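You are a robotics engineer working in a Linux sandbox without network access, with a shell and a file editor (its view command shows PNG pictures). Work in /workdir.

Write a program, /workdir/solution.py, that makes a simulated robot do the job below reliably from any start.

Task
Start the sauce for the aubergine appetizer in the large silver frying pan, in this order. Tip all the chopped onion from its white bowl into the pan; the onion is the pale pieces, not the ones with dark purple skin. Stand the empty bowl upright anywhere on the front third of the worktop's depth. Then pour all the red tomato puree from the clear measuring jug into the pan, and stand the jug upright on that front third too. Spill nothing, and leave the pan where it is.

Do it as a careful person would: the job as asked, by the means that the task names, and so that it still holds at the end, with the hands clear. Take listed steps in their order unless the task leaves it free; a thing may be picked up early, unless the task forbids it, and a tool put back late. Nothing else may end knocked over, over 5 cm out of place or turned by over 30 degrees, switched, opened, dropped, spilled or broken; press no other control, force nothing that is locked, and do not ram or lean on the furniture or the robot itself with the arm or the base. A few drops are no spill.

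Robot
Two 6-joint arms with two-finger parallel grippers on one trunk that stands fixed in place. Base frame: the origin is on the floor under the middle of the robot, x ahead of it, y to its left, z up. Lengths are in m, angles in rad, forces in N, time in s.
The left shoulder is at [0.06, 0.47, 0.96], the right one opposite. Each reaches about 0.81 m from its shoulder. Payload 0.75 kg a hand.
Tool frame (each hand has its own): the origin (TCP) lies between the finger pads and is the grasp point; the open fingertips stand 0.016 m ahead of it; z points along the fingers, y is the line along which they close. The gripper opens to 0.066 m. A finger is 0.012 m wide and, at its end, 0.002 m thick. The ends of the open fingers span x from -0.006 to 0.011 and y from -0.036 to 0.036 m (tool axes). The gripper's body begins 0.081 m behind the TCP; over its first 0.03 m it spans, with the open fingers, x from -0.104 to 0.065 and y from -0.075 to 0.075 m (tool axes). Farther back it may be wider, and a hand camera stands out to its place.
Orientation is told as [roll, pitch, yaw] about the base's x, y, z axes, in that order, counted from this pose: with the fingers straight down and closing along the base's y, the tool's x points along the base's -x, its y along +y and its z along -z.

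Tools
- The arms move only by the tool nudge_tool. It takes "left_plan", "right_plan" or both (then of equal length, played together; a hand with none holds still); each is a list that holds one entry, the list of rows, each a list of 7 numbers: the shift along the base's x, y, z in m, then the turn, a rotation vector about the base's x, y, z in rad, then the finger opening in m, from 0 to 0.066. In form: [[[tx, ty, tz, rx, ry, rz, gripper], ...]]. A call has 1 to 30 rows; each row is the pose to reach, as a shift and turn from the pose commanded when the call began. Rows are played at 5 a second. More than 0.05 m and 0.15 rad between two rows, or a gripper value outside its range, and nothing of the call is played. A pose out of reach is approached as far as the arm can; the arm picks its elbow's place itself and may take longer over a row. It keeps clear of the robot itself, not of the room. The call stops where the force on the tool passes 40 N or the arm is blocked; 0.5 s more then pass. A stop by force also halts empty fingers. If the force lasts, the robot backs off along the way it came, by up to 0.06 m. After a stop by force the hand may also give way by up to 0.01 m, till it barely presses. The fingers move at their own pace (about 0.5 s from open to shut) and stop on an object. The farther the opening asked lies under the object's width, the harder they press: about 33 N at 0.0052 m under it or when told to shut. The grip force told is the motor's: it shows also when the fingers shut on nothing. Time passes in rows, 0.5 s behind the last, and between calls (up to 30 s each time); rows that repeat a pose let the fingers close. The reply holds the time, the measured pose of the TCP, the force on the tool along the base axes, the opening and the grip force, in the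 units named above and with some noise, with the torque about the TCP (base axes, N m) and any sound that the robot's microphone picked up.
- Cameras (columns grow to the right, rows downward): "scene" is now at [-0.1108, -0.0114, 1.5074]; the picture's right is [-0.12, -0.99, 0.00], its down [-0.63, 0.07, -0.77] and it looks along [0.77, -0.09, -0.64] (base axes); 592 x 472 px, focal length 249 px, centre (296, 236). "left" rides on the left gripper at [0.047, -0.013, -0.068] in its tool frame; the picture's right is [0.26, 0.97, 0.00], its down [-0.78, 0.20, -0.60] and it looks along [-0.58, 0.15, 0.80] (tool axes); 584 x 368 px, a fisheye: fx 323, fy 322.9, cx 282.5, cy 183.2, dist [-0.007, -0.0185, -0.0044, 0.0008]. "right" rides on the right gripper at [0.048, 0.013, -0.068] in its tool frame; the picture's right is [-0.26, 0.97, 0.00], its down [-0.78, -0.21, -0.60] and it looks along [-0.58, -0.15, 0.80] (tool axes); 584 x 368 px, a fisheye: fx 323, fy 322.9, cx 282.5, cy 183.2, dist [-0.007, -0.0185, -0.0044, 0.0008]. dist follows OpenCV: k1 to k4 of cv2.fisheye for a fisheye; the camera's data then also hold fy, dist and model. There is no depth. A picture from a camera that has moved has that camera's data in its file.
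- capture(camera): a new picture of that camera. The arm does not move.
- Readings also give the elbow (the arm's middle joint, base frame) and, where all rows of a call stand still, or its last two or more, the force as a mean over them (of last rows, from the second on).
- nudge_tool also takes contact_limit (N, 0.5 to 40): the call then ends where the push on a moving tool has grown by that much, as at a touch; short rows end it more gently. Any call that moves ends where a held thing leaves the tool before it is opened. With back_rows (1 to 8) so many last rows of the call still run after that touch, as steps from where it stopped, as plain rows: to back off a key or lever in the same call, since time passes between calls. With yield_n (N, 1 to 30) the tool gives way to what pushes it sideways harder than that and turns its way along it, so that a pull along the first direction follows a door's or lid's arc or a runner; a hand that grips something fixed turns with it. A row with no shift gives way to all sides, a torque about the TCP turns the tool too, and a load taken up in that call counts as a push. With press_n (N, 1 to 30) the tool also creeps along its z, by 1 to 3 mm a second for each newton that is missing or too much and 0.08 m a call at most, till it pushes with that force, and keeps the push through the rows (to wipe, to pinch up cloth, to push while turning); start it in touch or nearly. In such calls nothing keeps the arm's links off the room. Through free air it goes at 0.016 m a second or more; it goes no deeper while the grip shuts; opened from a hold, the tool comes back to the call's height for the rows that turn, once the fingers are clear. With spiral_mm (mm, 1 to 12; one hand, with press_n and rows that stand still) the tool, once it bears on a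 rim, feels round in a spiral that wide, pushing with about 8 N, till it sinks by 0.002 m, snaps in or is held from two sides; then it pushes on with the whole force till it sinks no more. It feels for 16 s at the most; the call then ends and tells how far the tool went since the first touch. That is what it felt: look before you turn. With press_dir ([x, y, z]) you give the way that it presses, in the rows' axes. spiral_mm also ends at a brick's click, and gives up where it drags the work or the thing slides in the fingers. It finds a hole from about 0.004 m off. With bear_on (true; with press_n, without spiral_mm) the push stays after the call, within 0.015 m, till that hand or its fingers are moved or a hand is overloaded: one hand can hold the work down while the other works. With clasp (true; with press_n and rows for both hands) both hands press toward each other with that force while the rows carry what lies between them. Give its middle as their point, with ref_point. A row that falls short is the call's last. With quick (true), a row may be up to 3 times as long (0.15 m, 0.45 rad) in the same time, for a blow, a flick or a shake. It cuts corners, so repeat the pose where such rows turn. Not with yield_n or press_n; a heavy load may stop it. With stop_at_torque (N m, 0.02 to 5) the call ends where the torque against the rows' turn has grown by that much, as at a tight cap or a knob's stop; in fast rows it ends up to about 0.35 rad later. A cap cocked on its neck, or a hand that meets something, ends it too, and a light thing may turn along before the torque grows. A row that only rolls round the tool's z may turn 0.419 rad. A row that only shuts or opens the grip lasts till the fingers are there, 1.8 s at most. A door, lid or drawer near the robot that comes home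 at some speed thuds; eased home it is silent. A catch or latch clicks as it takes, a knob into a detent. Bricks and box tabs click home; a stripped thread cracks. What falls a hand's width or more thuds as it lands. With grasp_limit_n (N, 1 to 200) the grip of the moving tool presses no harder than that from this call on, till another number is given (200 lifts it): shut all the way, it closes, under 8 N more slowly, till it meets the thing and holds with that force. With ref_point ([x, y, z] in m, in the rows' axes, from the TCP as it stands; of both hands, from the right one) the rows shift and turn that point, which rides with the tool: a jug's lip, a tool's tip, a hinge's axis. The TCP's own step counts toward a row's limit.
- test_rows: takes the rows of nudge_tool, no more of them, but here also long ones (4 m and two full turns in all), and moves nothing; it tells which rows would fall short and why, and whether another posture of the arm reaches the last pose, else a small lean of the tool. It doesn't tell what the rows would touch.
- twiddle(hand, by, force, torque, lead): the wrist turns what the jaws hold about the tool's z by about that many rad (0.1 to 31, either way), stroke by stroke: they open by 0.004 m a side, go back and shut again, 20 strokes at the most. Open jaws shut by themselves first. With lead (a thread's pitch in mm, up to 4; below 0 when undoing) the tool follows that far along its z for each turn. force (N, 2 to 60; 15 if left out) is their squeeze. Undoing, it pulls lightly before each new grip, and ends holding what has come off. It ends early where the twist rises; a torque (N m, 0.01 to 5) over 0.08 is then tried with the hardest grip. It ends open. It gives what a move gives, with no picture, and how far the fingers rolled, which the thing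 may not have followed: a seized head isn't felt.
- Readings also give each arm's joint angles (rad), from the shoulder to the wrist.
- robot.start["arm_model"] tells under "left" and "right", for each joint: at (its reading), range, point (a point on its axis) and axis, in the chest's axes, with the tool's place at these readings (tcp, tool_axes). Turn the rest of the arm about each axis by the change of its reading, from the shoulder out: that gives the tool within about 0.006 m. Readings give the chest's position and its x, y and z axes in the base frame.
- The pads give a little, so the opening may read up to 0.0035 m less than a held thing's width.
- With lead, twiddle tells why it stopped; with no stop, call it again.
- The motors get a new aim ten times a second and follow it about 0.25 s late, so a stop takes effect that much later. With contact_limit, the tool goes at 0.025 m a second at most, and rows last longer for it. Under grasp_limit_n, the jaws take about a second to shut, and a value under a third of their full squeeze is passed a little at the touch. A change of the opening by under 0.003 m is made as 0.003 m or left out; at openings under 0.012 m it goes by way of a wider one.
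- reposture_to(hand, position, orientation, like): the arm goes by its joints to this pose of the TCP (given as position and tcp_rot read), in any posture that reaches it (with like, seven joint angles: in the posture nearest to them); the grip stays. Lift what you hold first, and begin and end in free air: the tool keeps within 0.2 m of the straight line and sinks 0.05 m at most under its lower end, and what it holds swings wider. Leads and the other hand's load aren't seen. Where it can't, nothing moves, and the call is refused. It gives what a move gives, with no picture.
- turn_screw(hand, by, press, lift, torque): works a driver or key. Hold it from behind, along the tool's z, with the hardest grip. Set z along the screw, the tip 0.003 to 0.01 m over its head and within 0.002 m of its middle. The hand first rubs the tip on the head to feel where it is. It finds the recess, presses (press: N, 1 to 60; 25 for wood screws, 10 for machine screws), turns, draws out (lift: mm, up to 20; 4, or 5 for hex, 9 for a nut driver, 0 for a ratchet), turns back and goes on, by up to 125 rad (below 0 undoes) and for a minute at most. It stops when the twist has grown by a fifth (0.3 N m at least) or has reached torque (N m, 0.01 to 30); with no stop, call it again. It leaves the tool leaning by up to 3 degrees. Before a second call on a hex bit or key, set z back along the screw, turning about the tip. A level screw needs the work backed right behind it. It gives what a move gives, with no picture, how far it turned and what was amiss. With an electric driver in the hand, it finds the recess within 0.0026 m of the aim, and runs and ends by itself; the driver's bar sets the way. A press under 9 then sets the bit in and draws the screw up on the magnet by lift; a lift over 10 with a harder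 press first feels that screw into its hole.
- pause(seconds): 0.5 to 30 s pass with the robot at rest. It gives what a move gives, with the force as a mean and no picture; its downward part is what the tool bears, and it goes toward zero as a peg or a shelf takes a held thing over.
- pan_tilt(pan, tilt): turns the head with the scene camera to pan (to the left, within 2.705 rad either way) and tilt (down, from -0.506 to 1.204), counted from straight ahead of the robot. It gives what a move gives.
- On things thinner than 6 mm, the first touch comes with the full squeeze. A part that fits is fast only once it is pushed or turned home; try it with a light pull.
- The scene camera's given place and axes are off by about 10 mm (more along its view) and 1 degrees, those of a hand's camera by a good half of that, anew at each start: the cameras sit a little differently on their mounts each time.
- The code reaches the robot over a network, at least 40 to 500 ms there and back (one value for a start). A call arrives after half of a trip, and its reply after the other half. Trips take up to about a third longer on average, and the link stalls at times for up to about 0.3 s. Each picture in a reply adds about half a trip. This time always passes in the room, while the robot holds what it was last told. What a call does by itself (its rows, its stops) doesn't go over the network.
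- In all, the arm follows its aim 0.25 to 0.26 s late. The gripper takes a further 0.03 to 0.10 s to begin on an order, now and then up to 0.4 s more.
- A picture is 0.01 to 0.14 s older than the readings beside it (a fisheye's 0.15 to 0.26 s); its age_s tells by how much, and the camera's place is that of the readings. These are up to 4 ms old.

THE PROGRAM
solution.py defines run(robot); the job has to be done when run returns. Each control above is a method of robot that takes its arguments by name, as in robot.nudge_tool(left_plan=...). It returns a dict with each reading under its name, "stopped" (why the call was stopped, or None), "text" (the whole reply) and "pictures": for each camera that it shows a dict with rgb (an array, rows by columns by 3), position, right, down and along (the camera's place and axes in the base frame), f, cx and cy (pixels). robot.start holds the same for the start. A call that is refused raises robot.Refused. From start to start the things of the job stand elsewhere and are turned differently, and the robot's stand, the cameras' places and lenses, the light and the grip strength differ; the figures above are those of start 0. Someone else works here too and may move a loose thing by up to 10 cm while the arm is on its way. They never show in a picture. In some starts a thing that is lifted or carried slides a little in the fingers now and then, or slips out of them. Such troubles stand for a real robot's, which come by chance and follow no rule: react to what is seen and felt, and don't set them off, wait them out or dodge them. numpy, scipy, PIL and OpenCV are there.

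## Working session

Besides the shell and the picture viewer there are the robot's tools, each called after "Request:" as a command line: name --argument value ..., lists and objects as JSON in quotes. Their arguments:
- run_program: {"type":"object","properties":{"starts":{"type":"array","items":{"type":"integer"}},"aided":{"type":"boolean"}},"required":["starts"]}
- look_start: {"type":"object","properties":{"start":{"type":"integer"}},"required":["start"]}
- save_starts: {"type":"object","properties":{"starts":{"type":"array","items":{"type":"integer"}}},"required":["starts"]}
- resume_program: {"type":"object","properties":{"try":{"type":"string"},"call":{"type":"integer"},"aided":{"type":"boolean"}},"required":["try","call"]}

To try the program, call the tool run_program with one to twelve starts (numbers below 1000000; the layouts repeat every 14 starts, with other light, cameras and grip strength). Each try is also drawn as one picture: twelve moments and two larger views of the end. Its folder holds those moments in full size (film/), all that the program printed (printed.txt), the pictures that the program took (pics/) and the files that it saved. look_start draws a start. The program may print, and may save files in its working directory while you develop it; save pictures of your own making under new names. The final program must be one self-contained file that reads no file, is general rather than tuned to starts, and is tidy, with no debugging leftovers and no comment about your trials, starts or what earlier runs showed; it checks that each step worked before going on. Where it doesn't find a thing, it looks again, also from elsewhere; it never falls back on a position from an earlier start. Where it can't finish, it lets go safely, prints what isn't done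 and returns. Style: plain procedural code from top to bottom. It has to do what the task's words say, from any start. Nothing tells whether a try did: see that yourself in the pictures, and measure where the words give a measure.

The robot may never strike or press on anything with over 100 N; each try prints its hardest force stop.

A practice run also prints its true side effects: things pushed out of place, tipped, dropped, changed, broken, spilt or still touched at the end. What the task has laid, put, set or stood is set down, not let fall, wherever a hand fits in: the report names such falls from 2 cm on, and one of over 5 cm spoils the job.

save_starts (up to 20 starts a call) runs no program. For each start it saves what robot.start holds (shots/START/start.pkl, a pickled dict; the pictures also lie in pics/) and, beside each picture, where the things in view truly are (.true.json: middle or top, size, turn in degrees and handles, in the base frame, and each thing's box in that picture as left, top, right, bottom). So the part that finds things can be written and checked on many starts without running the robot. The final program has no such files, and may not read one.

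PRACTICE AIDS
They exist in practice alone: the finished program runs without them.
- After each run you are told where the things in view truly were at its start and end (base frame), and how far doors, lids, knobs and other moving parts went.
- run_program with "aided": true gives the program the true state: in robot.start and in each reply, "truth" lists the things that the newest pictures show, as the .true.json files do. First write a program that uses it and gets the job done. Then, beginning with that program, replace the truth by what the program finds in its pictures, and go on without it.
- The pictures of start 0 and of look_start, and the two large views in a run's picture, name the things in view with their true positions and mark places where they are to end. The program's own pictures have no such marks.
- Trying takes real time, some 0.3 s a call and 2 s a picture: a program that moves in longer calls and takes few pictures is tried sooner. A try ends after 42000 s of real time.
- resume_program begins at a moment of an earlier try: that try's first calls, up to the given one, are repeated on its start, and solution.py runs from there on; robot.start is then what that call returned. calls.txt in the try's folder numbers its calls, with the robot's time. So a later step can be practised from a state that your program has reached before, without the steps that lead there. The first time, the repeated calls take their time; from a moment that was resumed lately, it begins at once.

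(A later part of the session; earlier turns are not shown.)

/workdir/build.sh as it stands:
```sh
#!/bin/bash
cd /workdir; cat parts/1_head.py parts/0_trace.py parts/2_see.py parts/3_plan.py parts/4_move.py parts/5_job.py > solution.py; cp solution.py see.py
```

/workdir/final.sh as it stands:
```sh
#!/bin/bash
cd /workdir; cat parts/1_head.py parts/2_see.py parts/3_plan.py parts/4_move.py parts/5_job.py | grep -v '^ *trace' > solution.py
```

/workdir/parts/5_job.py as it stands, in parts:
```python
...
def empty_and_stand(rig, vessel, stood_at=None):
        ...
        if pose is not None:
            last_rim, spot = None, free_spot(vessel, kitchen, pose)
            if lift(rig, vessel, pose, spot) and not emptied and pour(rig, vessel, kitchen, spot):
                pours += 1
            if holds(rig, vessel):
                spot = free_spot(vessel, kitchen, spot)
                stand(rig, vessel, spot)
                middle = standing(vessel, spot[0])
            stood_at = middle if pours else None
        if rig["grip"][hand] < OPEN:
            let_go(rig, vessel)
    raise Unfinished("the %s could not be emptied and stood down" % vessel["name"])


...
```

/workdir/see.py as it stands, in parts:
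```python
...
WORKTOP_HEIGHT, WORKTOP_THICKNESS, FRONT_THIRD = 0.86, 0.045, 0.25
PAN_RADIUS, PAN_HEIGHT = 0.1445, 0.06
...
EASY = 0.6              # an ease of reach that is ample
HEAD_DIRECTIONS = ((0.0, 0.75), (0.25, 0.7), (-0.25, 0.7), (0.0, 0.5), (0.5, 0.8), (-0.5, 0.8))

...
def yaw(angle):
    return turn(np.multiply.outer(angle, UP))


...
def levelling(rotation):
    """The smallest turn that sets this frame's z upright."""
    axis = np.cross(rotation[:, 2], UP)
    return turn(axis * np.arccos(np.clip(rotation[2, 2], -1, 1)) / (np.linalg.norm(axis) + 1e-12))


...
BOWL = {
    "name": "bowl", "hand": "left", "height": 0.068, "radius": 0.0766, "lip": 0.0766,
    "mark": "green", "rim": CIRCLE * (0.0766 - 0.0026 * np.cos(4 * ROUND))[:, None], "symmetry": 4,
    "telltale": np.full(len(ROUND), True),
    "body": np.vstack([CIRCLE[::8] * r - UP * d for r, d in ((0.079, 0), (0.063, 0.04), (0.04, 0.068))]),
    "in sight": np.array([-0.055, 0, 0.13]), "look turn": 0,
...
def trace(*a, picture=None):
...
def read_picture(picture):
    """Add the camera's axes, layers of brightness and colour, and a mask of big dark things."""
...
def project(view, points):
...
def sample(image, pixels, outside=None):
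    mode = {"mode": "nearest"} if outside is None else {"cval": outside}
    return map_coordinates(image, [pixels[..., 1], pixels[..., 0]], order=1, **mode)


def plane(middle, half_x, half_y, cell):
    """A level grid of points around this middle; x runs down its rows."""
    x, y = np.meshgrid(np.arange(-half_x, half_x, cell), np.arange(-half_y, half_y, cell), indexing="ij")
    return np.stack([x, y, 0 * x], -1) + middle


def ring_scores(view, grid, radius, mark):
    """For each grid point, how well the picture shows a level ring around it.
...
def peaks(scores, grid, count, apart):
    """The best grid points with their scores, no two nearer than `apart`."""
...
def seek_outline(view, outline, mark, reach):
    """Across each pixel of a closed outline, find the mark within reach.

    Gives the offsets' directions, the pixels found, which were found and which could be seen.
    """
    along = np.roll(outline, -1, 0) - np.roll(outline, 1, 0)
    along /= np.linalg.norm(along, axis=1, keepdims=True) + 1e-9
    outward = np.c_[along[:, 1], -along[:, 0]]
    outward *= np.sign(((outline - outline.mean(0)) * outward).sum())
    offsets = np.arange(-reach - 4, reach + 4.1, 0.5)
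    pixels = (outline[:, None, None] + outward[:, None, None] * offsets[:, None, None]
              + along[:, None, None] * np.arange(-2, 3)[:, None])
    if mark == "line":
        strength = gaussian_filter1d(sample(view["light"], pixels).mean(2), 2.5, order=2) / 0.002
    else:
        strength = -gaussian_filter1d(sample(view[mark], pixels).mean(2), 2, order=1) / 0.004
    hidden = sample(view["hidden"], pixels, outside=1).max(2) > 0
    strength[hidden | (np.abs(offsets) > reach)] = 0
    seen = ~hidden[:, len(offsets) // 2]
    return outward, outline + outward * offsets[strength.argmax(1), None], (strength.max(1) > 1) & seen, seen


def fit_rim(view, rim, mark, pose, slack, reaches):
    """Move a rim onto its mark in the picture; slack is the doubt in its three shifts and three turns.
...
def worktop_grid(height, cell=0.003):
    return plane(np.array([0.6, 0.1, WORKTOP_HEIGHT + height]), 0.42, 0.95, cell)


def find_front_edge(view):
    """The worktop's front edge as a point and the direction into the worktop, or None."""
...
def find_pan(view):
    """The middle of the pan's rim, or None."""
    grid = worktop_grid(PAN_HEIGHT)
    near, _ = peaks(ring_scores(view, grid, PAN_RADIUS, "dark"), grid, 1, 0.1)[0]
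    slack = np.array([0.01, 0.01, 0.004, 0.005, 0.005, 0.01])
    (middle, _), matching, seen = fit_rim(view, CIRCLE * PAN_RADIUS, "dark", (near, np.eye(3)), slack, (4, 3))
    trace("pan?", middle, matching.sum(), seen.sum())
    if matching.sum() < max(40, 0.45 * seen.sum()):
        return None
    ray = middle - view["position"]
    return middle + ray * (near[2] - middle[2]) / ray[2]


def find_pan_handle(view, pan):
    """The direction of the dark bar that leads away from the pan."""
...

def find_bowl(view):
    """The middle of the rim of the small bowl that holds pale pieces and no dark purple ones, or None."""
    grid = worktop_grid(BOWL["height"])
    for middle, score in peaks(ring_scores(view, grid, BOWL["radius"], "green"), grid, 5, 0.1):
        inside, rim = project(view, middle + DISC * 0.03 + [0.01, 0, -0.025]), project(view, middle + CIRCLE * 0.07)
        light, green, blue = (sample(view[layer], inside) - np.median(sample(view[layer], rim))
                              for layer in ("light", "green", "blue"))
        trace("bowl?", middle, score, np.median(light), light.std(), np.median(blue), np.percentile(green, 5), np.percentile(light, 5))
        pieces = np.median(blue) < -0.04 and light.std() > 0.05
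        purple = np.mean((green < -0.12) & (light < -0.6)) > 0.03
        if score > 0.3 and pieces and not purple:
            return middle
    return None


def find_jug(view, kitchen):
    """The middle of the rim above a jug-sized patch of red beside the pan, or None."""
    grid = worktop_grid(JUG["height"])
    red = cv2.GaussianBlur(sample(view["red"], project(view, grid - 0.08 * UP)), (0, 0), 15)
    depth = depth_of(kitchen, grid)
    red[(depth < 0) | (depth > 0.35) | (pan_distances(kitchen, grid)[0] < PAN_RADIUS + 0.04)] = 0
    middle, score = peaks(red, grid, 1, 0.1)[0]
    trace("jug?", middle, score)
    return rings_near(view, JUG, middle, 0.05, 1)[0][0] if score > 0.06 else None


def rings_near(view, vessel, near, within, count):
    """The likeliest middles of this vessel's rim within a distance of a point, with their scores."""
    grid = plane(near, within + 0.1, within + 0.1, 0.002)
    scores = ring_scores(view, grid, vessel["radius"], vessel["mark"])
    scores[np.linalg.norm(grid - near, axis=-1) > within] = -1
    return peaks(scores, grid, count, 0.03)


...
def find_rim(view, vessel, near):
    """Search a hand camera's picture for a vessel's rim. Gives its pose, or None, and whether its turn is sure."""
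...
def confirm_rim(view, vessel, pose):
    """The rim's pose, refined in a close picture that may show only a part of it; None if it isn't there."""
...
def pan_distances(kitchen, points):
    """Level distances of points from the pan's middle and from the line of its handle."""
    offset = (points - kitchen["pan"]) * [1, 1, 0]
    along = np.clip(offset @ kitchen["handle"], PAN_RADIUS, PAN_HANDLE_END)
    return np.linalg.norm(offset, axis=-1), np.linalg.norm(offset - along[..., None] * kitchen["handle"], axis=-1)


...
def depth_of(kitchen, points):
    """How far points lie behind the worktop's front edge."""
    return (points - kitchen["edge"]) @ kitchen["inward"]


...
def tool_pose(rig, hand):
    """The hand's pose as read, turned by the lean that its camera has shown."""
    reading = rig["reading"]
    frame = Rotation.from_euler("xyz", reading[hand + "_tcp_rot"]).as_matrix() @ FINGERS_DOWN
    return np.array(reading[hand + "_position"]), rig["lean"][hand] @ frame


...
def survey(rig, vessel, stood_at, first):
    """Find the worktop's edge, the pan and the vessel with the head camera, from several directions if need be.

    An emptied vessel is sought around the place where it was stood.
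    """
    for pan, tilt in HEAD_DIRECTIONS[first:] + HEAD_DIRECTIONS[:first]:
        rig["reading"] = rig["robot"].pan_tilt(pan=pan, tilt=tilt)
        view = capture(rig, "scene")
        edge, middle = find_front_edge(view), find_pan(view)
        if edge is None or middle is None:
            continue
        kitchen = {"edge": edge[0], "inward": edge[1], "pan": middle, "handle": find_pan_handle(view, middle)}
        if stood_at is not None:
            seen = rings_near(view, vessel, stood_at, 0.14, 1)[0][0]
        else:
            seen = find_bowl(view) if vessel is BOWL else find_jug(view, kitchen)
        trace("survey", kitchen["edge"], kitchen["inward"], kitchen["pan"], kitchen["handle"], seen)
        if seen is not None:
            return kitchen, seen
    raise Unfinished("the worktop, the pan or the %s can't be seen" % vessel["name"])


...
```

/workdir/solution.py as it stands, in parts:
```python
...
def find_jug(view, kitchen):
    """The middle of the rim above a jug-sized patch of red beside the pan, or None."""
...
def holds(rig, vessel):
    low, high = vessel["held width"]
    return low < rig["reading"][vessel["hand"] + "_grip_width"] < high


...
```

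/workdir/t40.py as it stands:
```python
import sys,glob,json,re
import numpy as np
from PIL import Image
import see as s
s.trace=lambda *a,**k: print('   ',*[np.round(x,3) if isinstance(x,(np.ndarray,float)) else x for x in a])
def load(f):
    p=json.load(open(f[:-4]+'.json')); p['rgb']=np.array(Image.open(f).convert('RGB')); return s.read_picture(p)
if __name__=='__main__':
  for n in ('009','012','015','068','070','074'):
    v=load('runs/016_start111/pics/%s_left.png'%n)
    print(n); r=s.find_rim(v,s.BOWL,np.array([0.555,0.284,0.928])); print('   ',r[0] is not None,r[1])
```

View /workdir/v/m.png

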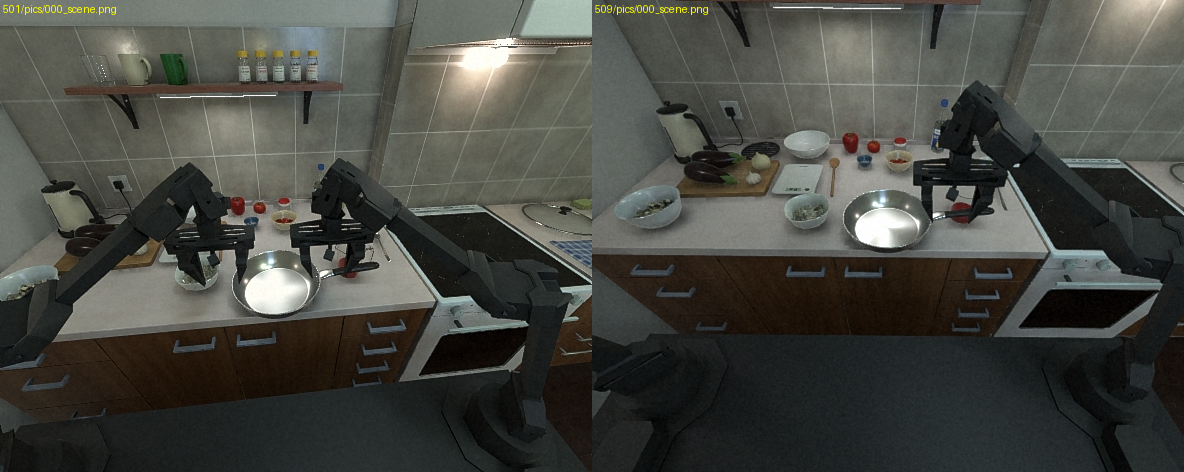

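```bash
cd /workdir; cat > t46.py <<'E'
from t40 import *
from multiprocessing import Pool
import pickle
s.trace=lambda *a,**k: None
def views():
    out=[]
    for d in sorted(glob.glob('runs/01[456]_*')):
        out.append([f for f in sorted(glob.glob(d+'/pics/*_scene.png')) if '000_' not in f][0])
    return out+sorted(glob.glob('shots/5??/pics/000_scene.png'))
def job(f):
    v=load(f); g=s.worktop_grid(s.PAN_HEIGHT); out=[f.split('/')[1][-8:]]
    e=s.find_front_edge(v); k={'edge':e[0],'inward':e[1]}
    slack=np.array([0.01,0.01,0.004,0.005,0.005,0.01])
    for mark in ('dark','line'):
        out.append('|'+mark)
        for near,sc in s.peaks(s.ring_scores(v,g,s.PAN_RADIUS,mark),g,3,0.1):
            (m,_),ma,se=s.fit_rim(v,s.CIRCLE*s.PAN_RADIUS,mark,(near,np.eye(3)),slack,(4,3))
            true=abs(s.depth_of(k,near)-0.093)<0.04 and -0.08<near[1]<0.03
            out.append(('*%.2f %d/%d'%(sc,ma.sum(),se.sum())) if true else '%.2f %d/%d(%.2f,%.2f)'%(sc,ma.sum(),se.sum(),s.depth_of(k,near),near[1]))
    return ' '.join(out)
if __name__=='__main__':
    with Pool(2) as P:
        for l in P.imap(job,views()): print(l,flush=True)
E
OMP_NUM_THREADS=1 python3 t46.py | awk 'NR%2==1 || /509|rt37|t101|rt21/' | sed 's/0\././g'
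```

```text
_start17 |dark *.40 76/120 .27 41/83(.37,.54) .25 23/89(.38,.70) |line *.42 90/120 .20 40/120(.06,.49) .20 25/43(-.20,-.38)
_start21 |dark *.30 94/120 .29 49/102(.34,.64) .27 36/98(.49,.70) |line *.56 102/120 .24 49/120(.01,-.42) .20 66/120(.36,.31)
_start32 |dark *.34 89/120 .24 34/84(.42,.78) .23 33/89(.33,.68) |line *.51 95/120 .27 63/120(.35,.36) .22 50/99(.35,.58)
_start37 |dark *.25 100/120 .24 38/80(.39,.66) .23 44/77(.50,.71) |line *.59 105/120 .29 67/120(.36,.32) .20 61/120(.60,.40)
_start28 |dark *.34 87/120 .29 40/91(.39,.77) .23 29/91(.30,.66) |line *.49 88/120 .23 50/120(-.00,-.34) .22 69/120(.34,.36)
_start30 |dark *.36 89/120 .24 37/89(.34,.64) .23 33/82(.40,.73) |line *.49 87/120 .22 60/120(.35,.32) .20 40/120(.07,.33)
_start33 |dark *.39 91/120 .27 38/89(.43,.76) .25 41/91(.33,.65) |line *.40 88/120 .27 63/120(.35,.34) .25 49/120(-.00,-.37)
_start36 |dark *.33 86/120 .25 43/90(.33,.70) .24 33/83(.41,.82) |line *.49 93/120 .20 46/120(.63,.36) .20 48/101(.36,.60)
_start39 |dark *.34 89/120 .25 41/86(.39,.72) .21 33/107(.00,-.33) |line *.46 89/120 .20 59/120(.35,.38) .20 48/120(.05,-.32)
_start41 |dark *.36 74/120 .23 32/90(.33,.71) .23 35/105(.00,-.32) |line *.49 92/120 .21 36/120(.06,.56) .20 67/120(.58,.44)
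start101 |dark *.29 91/120 .28 38/102(.34,.65) .24 39/84(.44,.76) |line *.55 97/120 .21 43/120(.06,.80) .19 47/120(.00,-.41)
start103 |dark *.31 87/120 .27 37/89(.38,.75) .23 30/90(.29,.62) |line *.47 93/120 .23 58/120(.34,.35) .22 46/120(-.01,-.34)
start105 |dark *.36 76/120 .27 38/108(.43,.64) .27 36/107(.28,.56) |line *.41 83/120 .20 43/120(.05,.47) .20 47/120(-.02,-.39)
start107 |dark *.35 84/120 .25 41/91(.34,.65) .22 32/120(.17,-.19) |line *.49 91/120 .21 51/120(.09,.81) .21 57/120(.36,.32)
start109 |dark *.33 82/120 .24 34/93(.31,.64) .23 32/78(.39,.75) |line *.50 89/120 .24 58/104(.06,.82) .19 41/120(.06,.54)
start111 |dark *.30 79/120 .27 49/91(.46,.76) .25 40/102(.33,.71) |line *.48 86/120 .21 44/120(.59,-.59) .19 66/120(.58,.44)
501 |dark *.24 54/120 .24 37/70(.18,-.23) .21 35/99(.60,-.04) |line *.44 82/120 .19 22/48(-.20,.45) .18 25/75(.17,-.35)
503 |dark *.33 82/120 .27 42/72(.20,-.29) .24 31/95(.41,.78) |line *.41 86/120 .22 46/95(.19,.23) .20 37/72(.22,-.29)
505 |dark *.24 75/120 .24 42/81(.44,-.13) .22 29/82(.28,.01) |line *.43 83/120 .26 45/86(.26,-.23) .21 48/120(.08,.49)
507 |dark *.36 86/120 .25 36/90(.33,.63) .22 40/68(.40,.72) |line *.45 94/120 .22 67/120(.35,.31) .21 62/120(.59,.37)
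509 |dark .27 47/87(.39,.78) *.24 74/120 .21 37/75(.18,-.26) |line *.57 102/120 .21 54/120(.34,.37) .20 43/74(.18,-.26)
511 |dark *.34 73/120 .33 62/104(.39,.73) .24 34/66(.36,-.29) |line *.36 77/120 .23 48/105(.04,-.39) .20 49/120(.05,.78)
513 |dark *.34 87/120 .22 27/120(.10,-.18) .21 35/63(.49,.24) |line *.50 91/120 .24 62/86(.35,.30) .21 41/105(.07,.46)
515 |dark *.39 73/120 .24 36/63(.35,-.16) .23 28/87(.17,.20) |line *.34 77/120 .24 51/108(.06,-.33) .21 45/76(.23,-.22)
517 |dark *.30 89/120 .22 27/120(.16,.20) .21 31/85(.19,-.29) |line *.51 95/120 .22 41/66(.25,-.28) .21 65/120(.58,.42)
519 |dark *.28 79/120 .23 38/69(.21,-.27) .21 20/47(-.20,-.28) |line *.52 91/120 .18 38/106(.06,-.33) .18 40/60(.25,-.26)
```

```bash
cd /workdir; cp see.py see_016.py; cp -r parts parts_016; python3 - <<'E'
def sub(f,a,b):
    s=open('parts/'+f).read(); assert s.count(a)==1,(f,a,s.count(a)); open('parts/'+f,'w').write(s.replace(a,b))
sub('2_see.py','''    near, _ = peaks(ring_scores(view, grid, PAN_RADIUS, "dark"), grid, 1, 0.1)[0]
''','''    near, score = peaks(sum(ring_scores(view, grid, PAN_RADIUS, mark) for mark in ("dark", "line")), grid, 1, 0.1)[0]
''')
sub('2_see.py','''    trace("pan?", middle, matching.sum(), seen.sum())
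    if matching.sum() < max(40, 0.45 * seen.sum()):''','''    trace("pan?", middle, matching.sum(), seen.sum(), score)
    if score < 0.45 or matching.sum() < max(40, 0.45 * seen.sum()):''')
sub('2_see.py','''def find_bowl(view):
    """The middle of the rim of the small bowl that holds pale pieces and no dark purple ones, or None."""
    grid = worktop_grid(BOWL["height"])
    for middle, score in peaks(ring_scores(view, grid, BOWL["radius"], "green"), grid, 5, 0.1):
''','''def beside_pan(kitchen, points):
    """Which points are over the nearer half of the worktop and outside the pan."""
    depth = depth_of(kitchen, points)
    return (depth > 0) & (depth < 0.35) & (pan_distances(kitchen, points)[0] > PAN_RADIUS + 0.04)


def find_bowl(view, kitchen):
    """The middle of the rim of the small bowl that holds pale pieces and no dark purple ones, or None."""
    grid = worktop_grid(BOWL["height"])
    scores = ring_scores(view, grid, BOWL["radius"], "green") * beside_pan(kitchen, grid)
    for middle, score in peaks(scores, grid, 5, 0.1):
''')
sub('2_see.py','''        if score > 0.3 and pieces''','''        if score > 0.27 and pieces''')
sub('2_see.py','''    depth = depth_of(kitchen, grid)
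    red[(depth < 0) | (depth > 0.35) | (pan_distances(kitchen, grid)[0] < PAN_RADIUS + 0.04)] = 0
    middle, score = peaks(red, grid, 1, 0.1)[0]
''','''    middle, score = peaks(red * beside_pan(kitchen, grid), grid, 1, 0.1)[0]
''')
sub('2_see.py',''', 2.5, order=2) / 0.002''',''', 2.5, order=2)''')
sub('2_see.py',''', 2, order=1) / 0.004''',''', 2, order=1)''')
sub('2_see.py','''    return outward, outline + outward * offsets[strength.argmax(1), None], (strength.max(1) > 1) & seen, seen
''','''    found = seen & (strength.max(1) > FAINTEST[mark])
    return outward, outline + outward * offsets[strength.argmax(1), None], found, seen
''')
sub('1_head.py','''HEAD_DIRECTIONS =''','''FAINTEST = {"line": 0.002, "green": 0.003, "dark": 0.004}       # least contrast that counts as a rim
HEAD_DIRECTIONS =''')
sub('5_job.py','''find_bowl(view) if''','''find_bowl(view, kitchen) if''')
E
./build.sh; cp solution_016.py solution.py
cat > t47.py <<'E'
from t40 import *
import see_016 as o
from multiprocessing import Pool
o.trace=lambda *a,**k: None
def job(d):
    rec=[]; s.trace=lambda *a,**k: rec.append(a)
    fs=[f for f in sorted(glob.glob(d+'/pics/*_scene.png')) if '000_' not in f or 'shots' in d]
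    out=[d[-3:]]; p0=None
    for f in fs:
        v=load(f); p=s.find_pan(v); r=rec[-1]; q=o.find_pan(v)
        if p0 is None: p0=p; v0=v
        g=s.worktop_grid(s.PAN_HEIGHT)
        second=s.peaks(sum(s.ring_scores(v,g,s.PAN_RADIUS,m) for m in('dark','line')),g,2,0.1)[1][1]
        out.append('%.0f/%.0f'%(r[4]*100,second*100)+('N' if p is None else '[%.0f]'%(1000*np.linalg.norm(p-p0)) if np.linalg.norm(p-p0)>0.006 else '')+('' if q is None and p is None else 'oldN' if q is None else 'old%.0f'%(1000*np.linalg.norm(q-p0)) if p is None or np.linalg.norm(q-p)>0.003 else ''))
    v=v0; e=s.find_front_edge(v); k={'edge':e[0],'inward':e[1],'pan':p0,'handle':s.find_pan_handle(v,p0)}
    rec.clear(); b=s.find_bowl(v,k); ob=o.find_bowl(v)
    out.append('B n%d %.2f'%(len(rec),rec[-1][2])+(' None' if b is None else '' if ob is not None and np.linalg.norm(b-ob)<1e-6 else ' differs'))
    return ' '.join(out)
if __name__=='__main__':
    with Pool(2) as P:
        for l in P.imap(job,sys.argv[1:]): print(l,flush=True)
E
OMP_NUM_THREADS=1 timeout 570 python3 t47.py runs/01[456]_*
```

```text
t17 82/35 81/28 84/28 84/28 77/36 56/35oldN 75/31 74/30 73/33 72/34 72/35 70/34 63/34[12] 77/36old13 77/34old13 76/33old13 B n1 0.43
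t21 84/38 85/32 84/36 85/32 72/36oldN 65/37old742 83/37 84/36 83/37 80/38 82/37 85/37 84/37 91/37 93/38 96/38 97/37 96/38 97/38 96/38 97/38 B n1 0.35
t32 83/38 83/40 83/37 83/37 63/36oldN 60/37 83/37 81/36 80/36 77/30 75/34 69/32 94/34 110/34 110/35 112/37 B n1 0.46
t34 75/41 78/34 75/41 77/33 65/40oldN 60/40 67/42 66/41 67/41 65/41 63/42 58/40 83/41 101/40 100/41 104/42 B n1 0.38
t37 80/31 79/28 81/30 81/28 69/31oldN 52/31oldN 67/31oldN 67/30oldN 66/31oldN 59/34oldN 73/32[6] 71/33[6]old781 72/32[7] 66/34[7]oldN 82/31[8] 114/32[7] 113/33[7] 115/32[7] 104/31 104/30 105/31 104/30 104/31 B n1 0.48
t14 79/34 81/34 80/35 82/34 75/37[7] 56/34old16 71/35 72/37 72/33 71/34 70/34 73/33 47/34[17] 77/34[16] 75/35old16 77/33[13]old16 77/33[13]old16 B n1 0.47
t28 68/38 65/39 66/38 67/36 61/38[16] 49/39 60/37[16]old2 61/39[16]old2 60/39[16]old2 61/37[16]old2 60/33[16]old2 61/36[17] 62/36 70/37 69/35 71/35 71/37 71/34 71/36 72/35 71/34 B n1 0.42
t29 71/36 72/35 70/34 70/34 58/41old17 58/35 66/34 66/34 67/35 63/34 64/33 61/35 82/34 97/34 97/34 100/34 100/33 B n1 0.45
t30 73/35old12 72/26old12 73/33old12 74/26old12 74/27old12 74/32old12 74/27old12 67/26old12 44/36Nold15 59/31old14 59/31old14 59/35old13 61/37old13 60/37old13 60/36old13 54/37old13 63/37[12] 76/35[12] 75/36[12] 75/35[14] 74/34[14] B n1 0.51
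t31 80/34 82/33 82/32 82/31 73/31 55/34[13] 73/32 73/30 71/34 71/33 70/33 71/34 55/33[14] 75/34old14 73/33old14 75/33old14 75/34old14 B n1 0.45
t33 73/37 73/37 73/36 74/38 77/36 64/36 65/36 65/36 66/35 61/29 61/37 56/32 82/29 97/31 99/32 97/34 97/34 B n1 0.38
t35 62/39 66/42 63/40 64/40 62/39 52/40 65/41 65/42 65/40 61/33 63/36 63/36 73/31 78/35 79/37 81/39 81/40 B n1 0.39
t36 68/34old12 68/29[12] 67/27[11] 69/29[11] 69/29old12 56/35[15] 59/28old14 58/27old14 58/34old14 58/35old13 58/34old13 60/35old13 79/34[12] 82/34[11] 83/35[11] 85/35[11] 85/34[12] B n1 0.44
t38 78/32 79/30 78/33 78/31 62/43 51/33 70/31 67/31 68/31 58/31 58/31[12] 71/32[12] 70/32[13] 70/31[13] 71/31[13] 68/31[13] 68/32[13] 70/31[13] 70/30[13] B n1 0.50
t39 62/32old12 61/30[10] 63/32old12 64/31old12 62/30 46/32[13] 54/30old13 55/30old14 54/32old13 56/32old13 52/33old13 51/32old13 66/31[13] 74/31[13] 73/32[13] 74/31[13] 75/31[13] B n1 0.43
t40 74/35old12 74/30old12 75/37[12] 75/29[12] 59/29Nold14 59/34[14]old1 71/35[13]old1 71/35[13]old1 71/34[13]old1 69/35[13]old1 68/35[13]old2 63/34[13]old1 59/34 73/34[13]old1 72/34[13]old1 73/33 74/34[12]old1 B n1 0.48
t41 80/35 80/30 80/30 81/32 75/32[6] 55/36[12]old5 74/31 74/30 74/36 69/33 71/36 61/36old15 64/38old15 75/33old14 74/33old15 77/36old15 76/32old15 B n1 0.40
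100 75/34 78/27 69/31 73/33 59/34 99/34 99/33 B n1 0.50
101 83/38 83/37 70/37oldN 78/37oldN 77/38oldN 96/38 96/37 B n1 0.40
102 76/35 75/30 61/34 70/35old15 63/39old14 75/38[11]old14 75/36[11]old14 B n1 0.49
103 63/37old16 62/37old17 64/38old16 56/38old18 57/34old18 57/36[9]old18 57/36[8]old18 B n1 0.40
104 67/32 67/33 66/33[14] 62/33[14]old2 60/32[14]old1 63/33[14]old1 63/32 B n1 0.45
105 76/35 79/35 71/35 71/33 64/34 75/35old16 75/35old16 B n1 0.40
106 77/33old11 76/31old11 68/31old12 64/35old12 57/33old831 72/32[12] 73/32[12] B n1 0.47
107 79/35 78/34old11 66/28old12 71/35old13 63/35old13 77/35[12] 77/35[12] B n1 0.50
108 74/33 76/33 62/33 72/33 64/33 74/33 74/32 B n1 0.47
109 81/33 80/35 66/35 74/36old16 66/35old15 78/37[15] 78/33[15] B n1 0.43
110 75/35 76/33 60/33 72/36old15 70/35 76/35old14 76/35old14 B n1 0.45
111 76/40 78/33 71/32 69/39old15 63/38old15 76/38[15] 77/37[15] B n1 0.42
```

```bash
cd /workdir; OMP_NUM_THREADS=1 timeout 570 python3 t47.py shots/* | paste - - - 
```

```text
s/0 57/34old733 B n1 0.44	s/1 58/31 B n1 0.38	/10 63/39 B n1 0.40
/11 46/43old319 B n1 0.34	/12 50/44old6 B n1 0.42	/13 62/32 B n1 0.34 differs
s/2 82/33 B n1 0.46	s/3 67/35old13 B n1 0.45	s/4 60/36oldN B n1 0.43
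s/5 50/42oldN B n1 0.38	500 69/27old11 B n1 0.41	501 51/37 B n5 0.17 None
502 76/35 B n1 0.38	503 56/43 B n1 0.34	504 79/33 B n1 0.44
505 52/34old16 B n1 0.41	506 79/31 B n1 0.49	507 64/33 B n1 0.43
508 69/36 B n1 0.42	509 73/41old835 B n1 0.45	510 66/41 B n1 0.41
511 56/33 B n1 0.42	512 72/38 B n1 0.40	513 80/30old12 B n1 0.47
514 67/30 B n1 0.40	515 60/31 B n1 0.34	516 74/30 B n1 0.44
517 59/33old13 B n1 0.45	518 62/33 B n1 0.32	519 73/36 B n1 0.39
s/6 66/31 B n1 0.38	s/7 69/33 B n1 0.43	s/8 80/34old11 B n1 0.41
s/9 76/42 B n1 0.48		
```

```bash
cd /workdir; cat > t48.py <<'E'
from t40 import *
import see_016 as o, pickle
from multiprocessing import Pool
o.trace=s.trace=lambda *a,**k: None
def job(d):
    L=[e for e in pickle.load(open(d+'/log.pkl','rb')) if e['camera']=='scene']
    res=[]; shift=None
    for e in L[:1]+L[3:]:
        v=s.read_picture(e['picture']); T=e['truth']
        if shift is None:
            b=np.array([*T['onion bowl']['centre'][:2],0.928]); shift=(b-s.rings_near(v,s.BOWL,b,0.06,1)[0][0])*[1,1,0]
        v['position']=v['position']+shift
        pan=np.array(T['frying pan']['centre'])+[0,0.1025,0]
        g=s.plane(np.array([*pan[:2],0.92])+[0.0013,0.0007,0],0.25,0.25,0.003)
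        sc={m:s.ring_scores(v,g,s.PAN_RADIUS,m) for m in('dark','line')}
        near=s.peaks(sc['dark']+sc['line'],g,1,0.1)[0][0]
        row=[near-pan,s.peaks(sc['line'],g,1,0.1)[0][0]-pan]; mt=[]
        for m,st in (('dark',s.peaks(sc['dark'],g,1,0.1)[0][0]),('dark',near),('line',near)):
            (c,_),ma,se=s.fit_rim(v,s.CIRCLE*s.PAN_RADIUS,m,(st,np.eye(3)),np.array([0.01,0.01,0.004,0.005,0.005,0.01]),(4,3))
            ray=c-v['position']; row.append(c+ray*(near[2]-c[2])/ray[2]-pan); mt.append([ma.sum(),se.sum()])
        res.append((np.array(row)[:,:2]*1000,mt))
    return res
if __name__=='__main__':
    with Pool(2) as P: R=P.map(job,sys.argv[1:])
    names='sum-peak line-peak old dark-fit line-fit'.split()
    for title,X in (('first',np.array([r[0][0] for r in R])),('all',np.array([x[0] for r in R for x in r]))):
        print(title)
        for i,n in enumerate(names): print('  ',n,X[:,i].mean(0).round(1),X[:,i].std(0).round(1),X[:,i].min(0).round(),X[:,i].max(0).round())
    M=np.array([x[1] for r in R for x in r]); print(np.percentile(M[...,0]/M[...,1],[0,5,50],axis=0).round(2),M[...,0].min(0))
E
OMP_NUM_THREADS=1 timeout 570 python3 t48.py runs/01[45]_*
```

```text
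first
   sum-peak [-4.6 -2.4] [9.1 6.6] [-18. -15.] [12.  6.]
   line-peak [-6.1 -1.7] [6.7 7.8] [-15. -15.] [ 9. 18.]
   old [-0.2 -2.8] [7.  6.5] [-16. -14.] [10.  9.]
   dark-fit [-2.4 -2.9] [7.4 6.3] [-16. -14.] [10.  7.]
   line-fit [-5.3 -2.5] [6.4 6. ] [-15. -14.] [9. 7.]
all
   sum-peak [-2.5 -2.9] [9.5 6.7] [-21. -15.] [15. 15.]
   line-peak [-5.1 -2.2] [7.2 7.1] [-18. -15.] [15. 18.]
   old [ 3.2 -4.1] [11.  14.4] [ -22. -216.] [143.   9.]
   dark-fit [-0.5 -2.9] [8.2 6.8] [-18. -16.] [13. 13.]
   line-fit [-2.8 -3.1] [7.2 6.3] [-16. -16.] [12. 10.]
[[0.22 0.44 0.49]
 [0.54 0.53 0.66]
 [0.75 0.7  0.77]] [26 48 53]
```

```bash
cd /workdir; python3 - <<'E'
def sub(f,a,b):
    s=open('parts/'+f).read(); assert s.count(a)==1,(f,a,s.count(a)); open('parts/'+f,'w').write(s.replace(a,b))
sub('2_see.py','''CIRCLE * PAN_RADIUS, "dark", (near''','''CIRCLE * PAN_RADIUS, "line", (near''')
sub('2_see.py',''', 2.5, order=2)''',''', 2.5, order=2) / 0.002''')
sub('2_see.py',''', 2, order=1)''',''', 2, order=1) / 0.003''')
sub('2_see.py','''    found = seen & (strength.max(1) > FAINTEST[mark])
    return outward, outline + outward * offsets[strength.argmax(1), None], found, seen
''','''    return outward, outline + outward * offsets[strength.argmax(1), None], (strength.max(1) > 1) & seen, seen
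''')
sub('1_head.py','''FAINTEST = {"line": 0.002, "green": 0.003, "dark": 0.004}       # least contrast that counts as a rim
''','')
E
./build.sh; cp solution_016.py solution.py
cat > t49.py <<'E'
from t40 import *
from multiprocessing import Pool
from see import *
s.trace=lambda *a,**k: None
def job(d):
    fs=[f for f in sorted(glob.glob(d+'/pics/*_scene.png')) if '000_' not in f or 'shots' in d]
    view=load(fs[0]); S=[]
    for angle in np.radians(np.arange(-20, 21, 1)):
        grid = plane(np.zeros(3), 0.2, 0.4, 0.005) @ yaw(angle).T + [0.45, 0.1, WORKTOP_HEIGHT - WORKTOP_THICKNESS]
        pixels = project(view, grid)
        step = np.median(np.subtract(*[sample(view["light"] + view["green"], pixels[rows]) for rows in (np.s_[4:], np.s_[:-4])]), axis=1)
        S.append(gaussian_filter1d(step, 1))
    S=np.array(S); i,j=np.unravel_index(S.argmax(),S.shape); b=S.max(); S[:,max(j-8,0):j+9]=0
    p=find_pan(view); e=find_front_edge(view)
    return '%s %.2f/%.2f %d %.0f'%(d[-3:],b,S.max(),i-20,1000*((p-e[0])@e[1]))
if __name__=='__main__':
    with Pool(2) as P: print(*P.map(job,sys.argv[1:]),sep='; ')
E
OMP_NUM_THREADS=1 timeout 570 python3 t49.py runs/01[456]_* shots/5??
```

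```text
t17 1.19/0.17 0 83; t21 1.15/0.21 -1 106; t32 1.23/0.17 0 100; t34 1.16/0.18 0 97; t37 1.24/0.19 1 104; t14 1.16/0.22 0 84; t28 1.23/0.21 0 86; t29 1.23/0.18 0 100; t30 1.16/0.20 1 88; t31 1.23/0.17 0 83; t33 1.19/0.18 0 97; t35 1.21/0.17 0 84; t36 1.24/0.21 0 89; t38 1.16/0.18 0 87; t39 1.19/0.19 -1 86; t40 1.24/0.19 0 87; t41 1.22/0.21 0 84; 100 1.17/0.17 0 100; 101 1.22/0.17 1 105; 102 1.20/0.17 -1 85; 103 1.17/0.20 0 81; 104 1.21/0.17 0 85; 105 1.19/0.19 1 82; 106 1.21/0.20 1 89; 107 1.25/0.19 -1 89; 108 1.22/0.20 1 83; 109 1.18/0.20 -1 83; 110 1.15/0.20 -1 86; 111 1.15/0.20 -1 82; 500 1.21/0.20 0 90; 501 1.16/0.19 1 84; 502 1.19/0.16 -1 83; 503 1.15/0.19 0 93; 504 1.15/0.22 -1 81; 505 1.21/0.22 0 87; 506 1.26/0.17 0 86; 507 1.22/0.18 -1 95; 508 1.20/0.19 1 85; 509 1.19/0.20 0 83; 510 1.20/0.21 1 82; 511 1.11/0.17 1 83; 512 1.19/0.21 -1 90; 513 1.15/0.17 1 88; 514 1.20/0.18 0 87; 515 1.16/0.23 2 85; 516 1.22/0.17 1 84; 517 1.18/0.20 0 91; 518 1.23/0.24 -1 85; 519 1.19/0.16 0 85
```

```bash
cd /workdir; cat > t50.py <<'E'
from t40 import *
import see_016 as o, pickle
from multiprocessing import Pool
def view_of(m,e):
    v=m.read_picture(e['picture']); h=e['camera']; rig={'reading':e['reading'],'lean':e['lean']}
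    (place,frame),lean=m.tool_pose(rig,h),e['lean'][h]
    v.update(position=place+lean@(v['position']-place)+frame@e['mount'].get(h,np.zeros(3)),axes=lean@v['axes']); return v,place
def job(d):
    rec=[]; o.trace=s.trace=lambda *a,**k: rec.append(a)
    L=[e for e in pickle.load(open(d+'/log.pkl','rb')) if e['camera']=='left']; out=[d[-2:]]; rim=None
    for e in L:
        v,place=view_of(s,e)
        if place[2]>1.12: continue
        b=np.array([*e['truth']['onion bowl']['centre'][:2],0.928])
        if place[2]>1.0:
            a=o.find_rim(v,o.BOWL,b); ra=rec[-1]; c=s.find_rim(v,s.BOWL,b); rc=rec[-1]
            out.append('look %d>%d/%d d%.1f'%(ra[3],rc[3],rc[4],1000*np.linalg.norm(ra[1]-rc[1])))
            if c[0] is not None:
                up=s.levelling(c[0][1]); rim=(place+up@(c[0][0]-place),up@c[0][1])
        elif rim is not None:
            o.confirm_rim(v,o.BOWL,rim); ra=rec[-1]; s.confirm_rim(v,s.BOWL,rim); rc=rec[-1]
            out.append('CONF %d>%d/%d d%.1f a%.1f'%(ra[3],rc[3],rc[4],np.linalg.norm(ra[1]-rc[1]),np.linalg.norm(ra[2]-rc[2])))
    return '; '.join(out)
if __name__=='__main__':
    with Pool(2) as P: print(*P.map(job,sys.argv[1:]),sep='\n')
E
OMP_NUM_THREADS=1 timeout 570 python3 t50.py runs/01[45]_*
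```

```text
17; look 95>99/103 d0.0; CONF 60>65/80 d0.3 a0.5; look 97>102/106 d1.6
21; look 69>73/77 d0.3; look 99>105/109 d0.0; CONF 62>61/72 d0.5 a0.3; look 86>87/88 d0.8; look 103>104/108 d0.1
32; look 98>98/98 d0.0; CONF 61>71/78 d0.8 a1.1; look 108>108/108 d0.1
34; look 85>85/86 d0.2; look 105>107/107 d0.1; CONF 45>49/62 d0.5 a0.4; look 114>116/120 d0.2
37; look 100>100/103 d0.3; look 106>106/108 d0.0; CONF 64>66/77 d4.6 a0.9; look 104>105/106 d0.0
14; look 105>105/105 d0.1; CONF 55>64/72 d1.7 a2.7; look 103>103/105 d0.0
28; look 106>106/107 d0.0; CONF 67>67/67 d0.0 a0.0; look 109>109/109 d0.0
29; look 104>103/104 d0.1; CONF 56>63/77 d2.2 a0.4; look 105>105/105 d0.1
30; look 107>107/108 d0.3; CONF 50>64/81 d8.1 a2.2; look 99>98/98 d0.1; look 110>110/110 d0.0; CONF 62>63/74 d1.0 a0.2; look 120>120/120 d0.0
31; look 99>103/106 d0.2; CONF 72>72/74 d1.9 a0.3; look 102>104/108 d0.1
33; look 90>90/92 d0.0; look 112>111/114 d0.2; CONF 67>67/72 d0.4 a0.2; look 106>106/107 d0.0
35; look 87>92/97 d0.1; look 99>102/109 d0.0; CONF 65>65/75 d3.4 a0.8; look 93>93/95 d0.1
36; look 105>108/108 d0.1; CONF 73>73/76 d0.1 a0.2; look 110>110/110 d0.0
38; look 110>113/115 d0.1; look 105>106/106 d0.5; CONF 68>72/77 d0.3 a0.5; look 106>107/109 d0.0
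39; look 100>101/106 d0.1; CONF 49>63/79 d1.1 a0.3; look 104>106/111 d0.0
40; look 105>104/107 d0.1; CONF 61>67/76 d1.1 a0.6; look 96>97/98 d0.2
41; look 92>96/102 d0.1; CONF 62>61/68 d0.5 a0.2; look 98>100/107 d0.1
```

```bash
cd /workdir; python3 - <<'E'
def sub(f,a,b):
    s=open('parts/'+f).read(); assert s.count(a)==1,(f,a,s.count(a)); open('parts/'+f,'w').write(s.replace(a,b))
sub('5_job.py','''            stood_at = middle if pours else None
''','''            if not holds(rig, vessel):
                print("The %s has left the fingers; looking for it." % vessel["name"])
            stood_at = middle if pours else None
''')
E
./build.sh; ./final.sh; awk 'length>120{print FILENAME": "FNR": "length}' solution.py; diff solution_016.py solution.py; python3 - <<'E'
from t40 import load
import solution as s, glob
for d in ('runs/016_start101','runs/016_start111'):
    v=load([f for f in sorted(glob.glob(d+'/pics/*_scene.png'))][1])
    e=s.find_front_edge(v); p=s.find_pan(v); k={'edge':e[0],'inward':e[1],'pan':p,'handle':s.find_pan_handle(v,p)}
    print(p,s.find_bowl(v,k),s.find_jug(v,k))
E
```

```text
246c246
<         strength = -gaussian_filter1d(sample(view[mark], pixels).mean(2), 2, order=1) / 0.004
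---
>         strength = -gaussian_filter1d(sample(view[mark], pixels).mean(2), 2, order=1) / 0.003
323c323
<     near, _ = peaks(ring_scores(view, grid, PAN_RADIUS, "dark"), grid, 1, 0.1)[0]
---
>     near, score = peaks(sum(ring_scores(view, grid, PAN_RADIUS, mark) for mark in ("dark", "line")), grid, 1, 0.1)[0]
325,326c325,326
<     (middle, _), matching, seen = fit_rim(view, CIRCLE * PAN_RADIUS, "dark", (near, np.eye(3)), slack, (4, 3))
<     if matching.sum() < max(40, 0.45 * seen.sum()):
---
>     (middle, _), matching, seen = fit_rim(view, CIRCLE * PAN_RADIUS, "line", (near, np.eye(3)), slack, (4, 3))
>     if score < 0.45 or matching.sum() < max(40, 0.45 * seen.sum()):
343c343,349
< def find_bowl(view):
---
> def beside_pan(kitchen, points):
>     """Which points are over the nearer half of the worktop and outside the pan."""
>     depth = depth_of(kitchen, points)
>     return (depth > 0) & (depth < 0.35) & (pan_distances(kitchen, points)[0] > PAN_RADIUS + 0.04)
> 
> 
> def find_bowl(view, kitchen):
346c352,353
<     for middle, score in peaks(ring_scores(view, grid, BOWL["radius"], "green"), grid, 5, 0.1):
---
>     scores = ring_scores(view, grid, BOWL["radius"], "green") * beside_pan(kitchen, grid)
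>     for middle, score in peaks(scores, grid, 5, 0.1):
352c359
<         if score > 0.3 and pieces and not purple:
---
>         if score > 0.27 and pieces and not purple:
361,363c368
<     depth = depth_of(kitchen, grid)
<     red[(depth < 0) | (depth > 0.35) | (pan_distances(kitchen, grid)[0] < PAN_RADIUS + 0.04)] = 0
<     middle, score = peaks(red, grid, 1, 0.1)[0]
---
>     middle, score = peaks(red * beside_pan(kitchen, grid), grid, 1, 0.1)[0]
662c667
<             seen = find_bowl(view) if vessel is BOWL else find_jug(view, kitchen)
---
>             seen = find_bowl(view, kitchen) if vessel is BOWL else find_jug(view, kitchen)
837a843,844
>             if not holds(rig, vessel):
>                 print("The %s has left the fingers; looking for it." % vessel["name"])
[ 0.52809372 -0.05133877  0.92      ] [0.588 0.233 0.928] [ 0.604 -0.335  0.979]
[0.49571492 0.02209243 0.92      ] [0.561 0.302 0.928] [ 0.568 -0.248  0.979]
```

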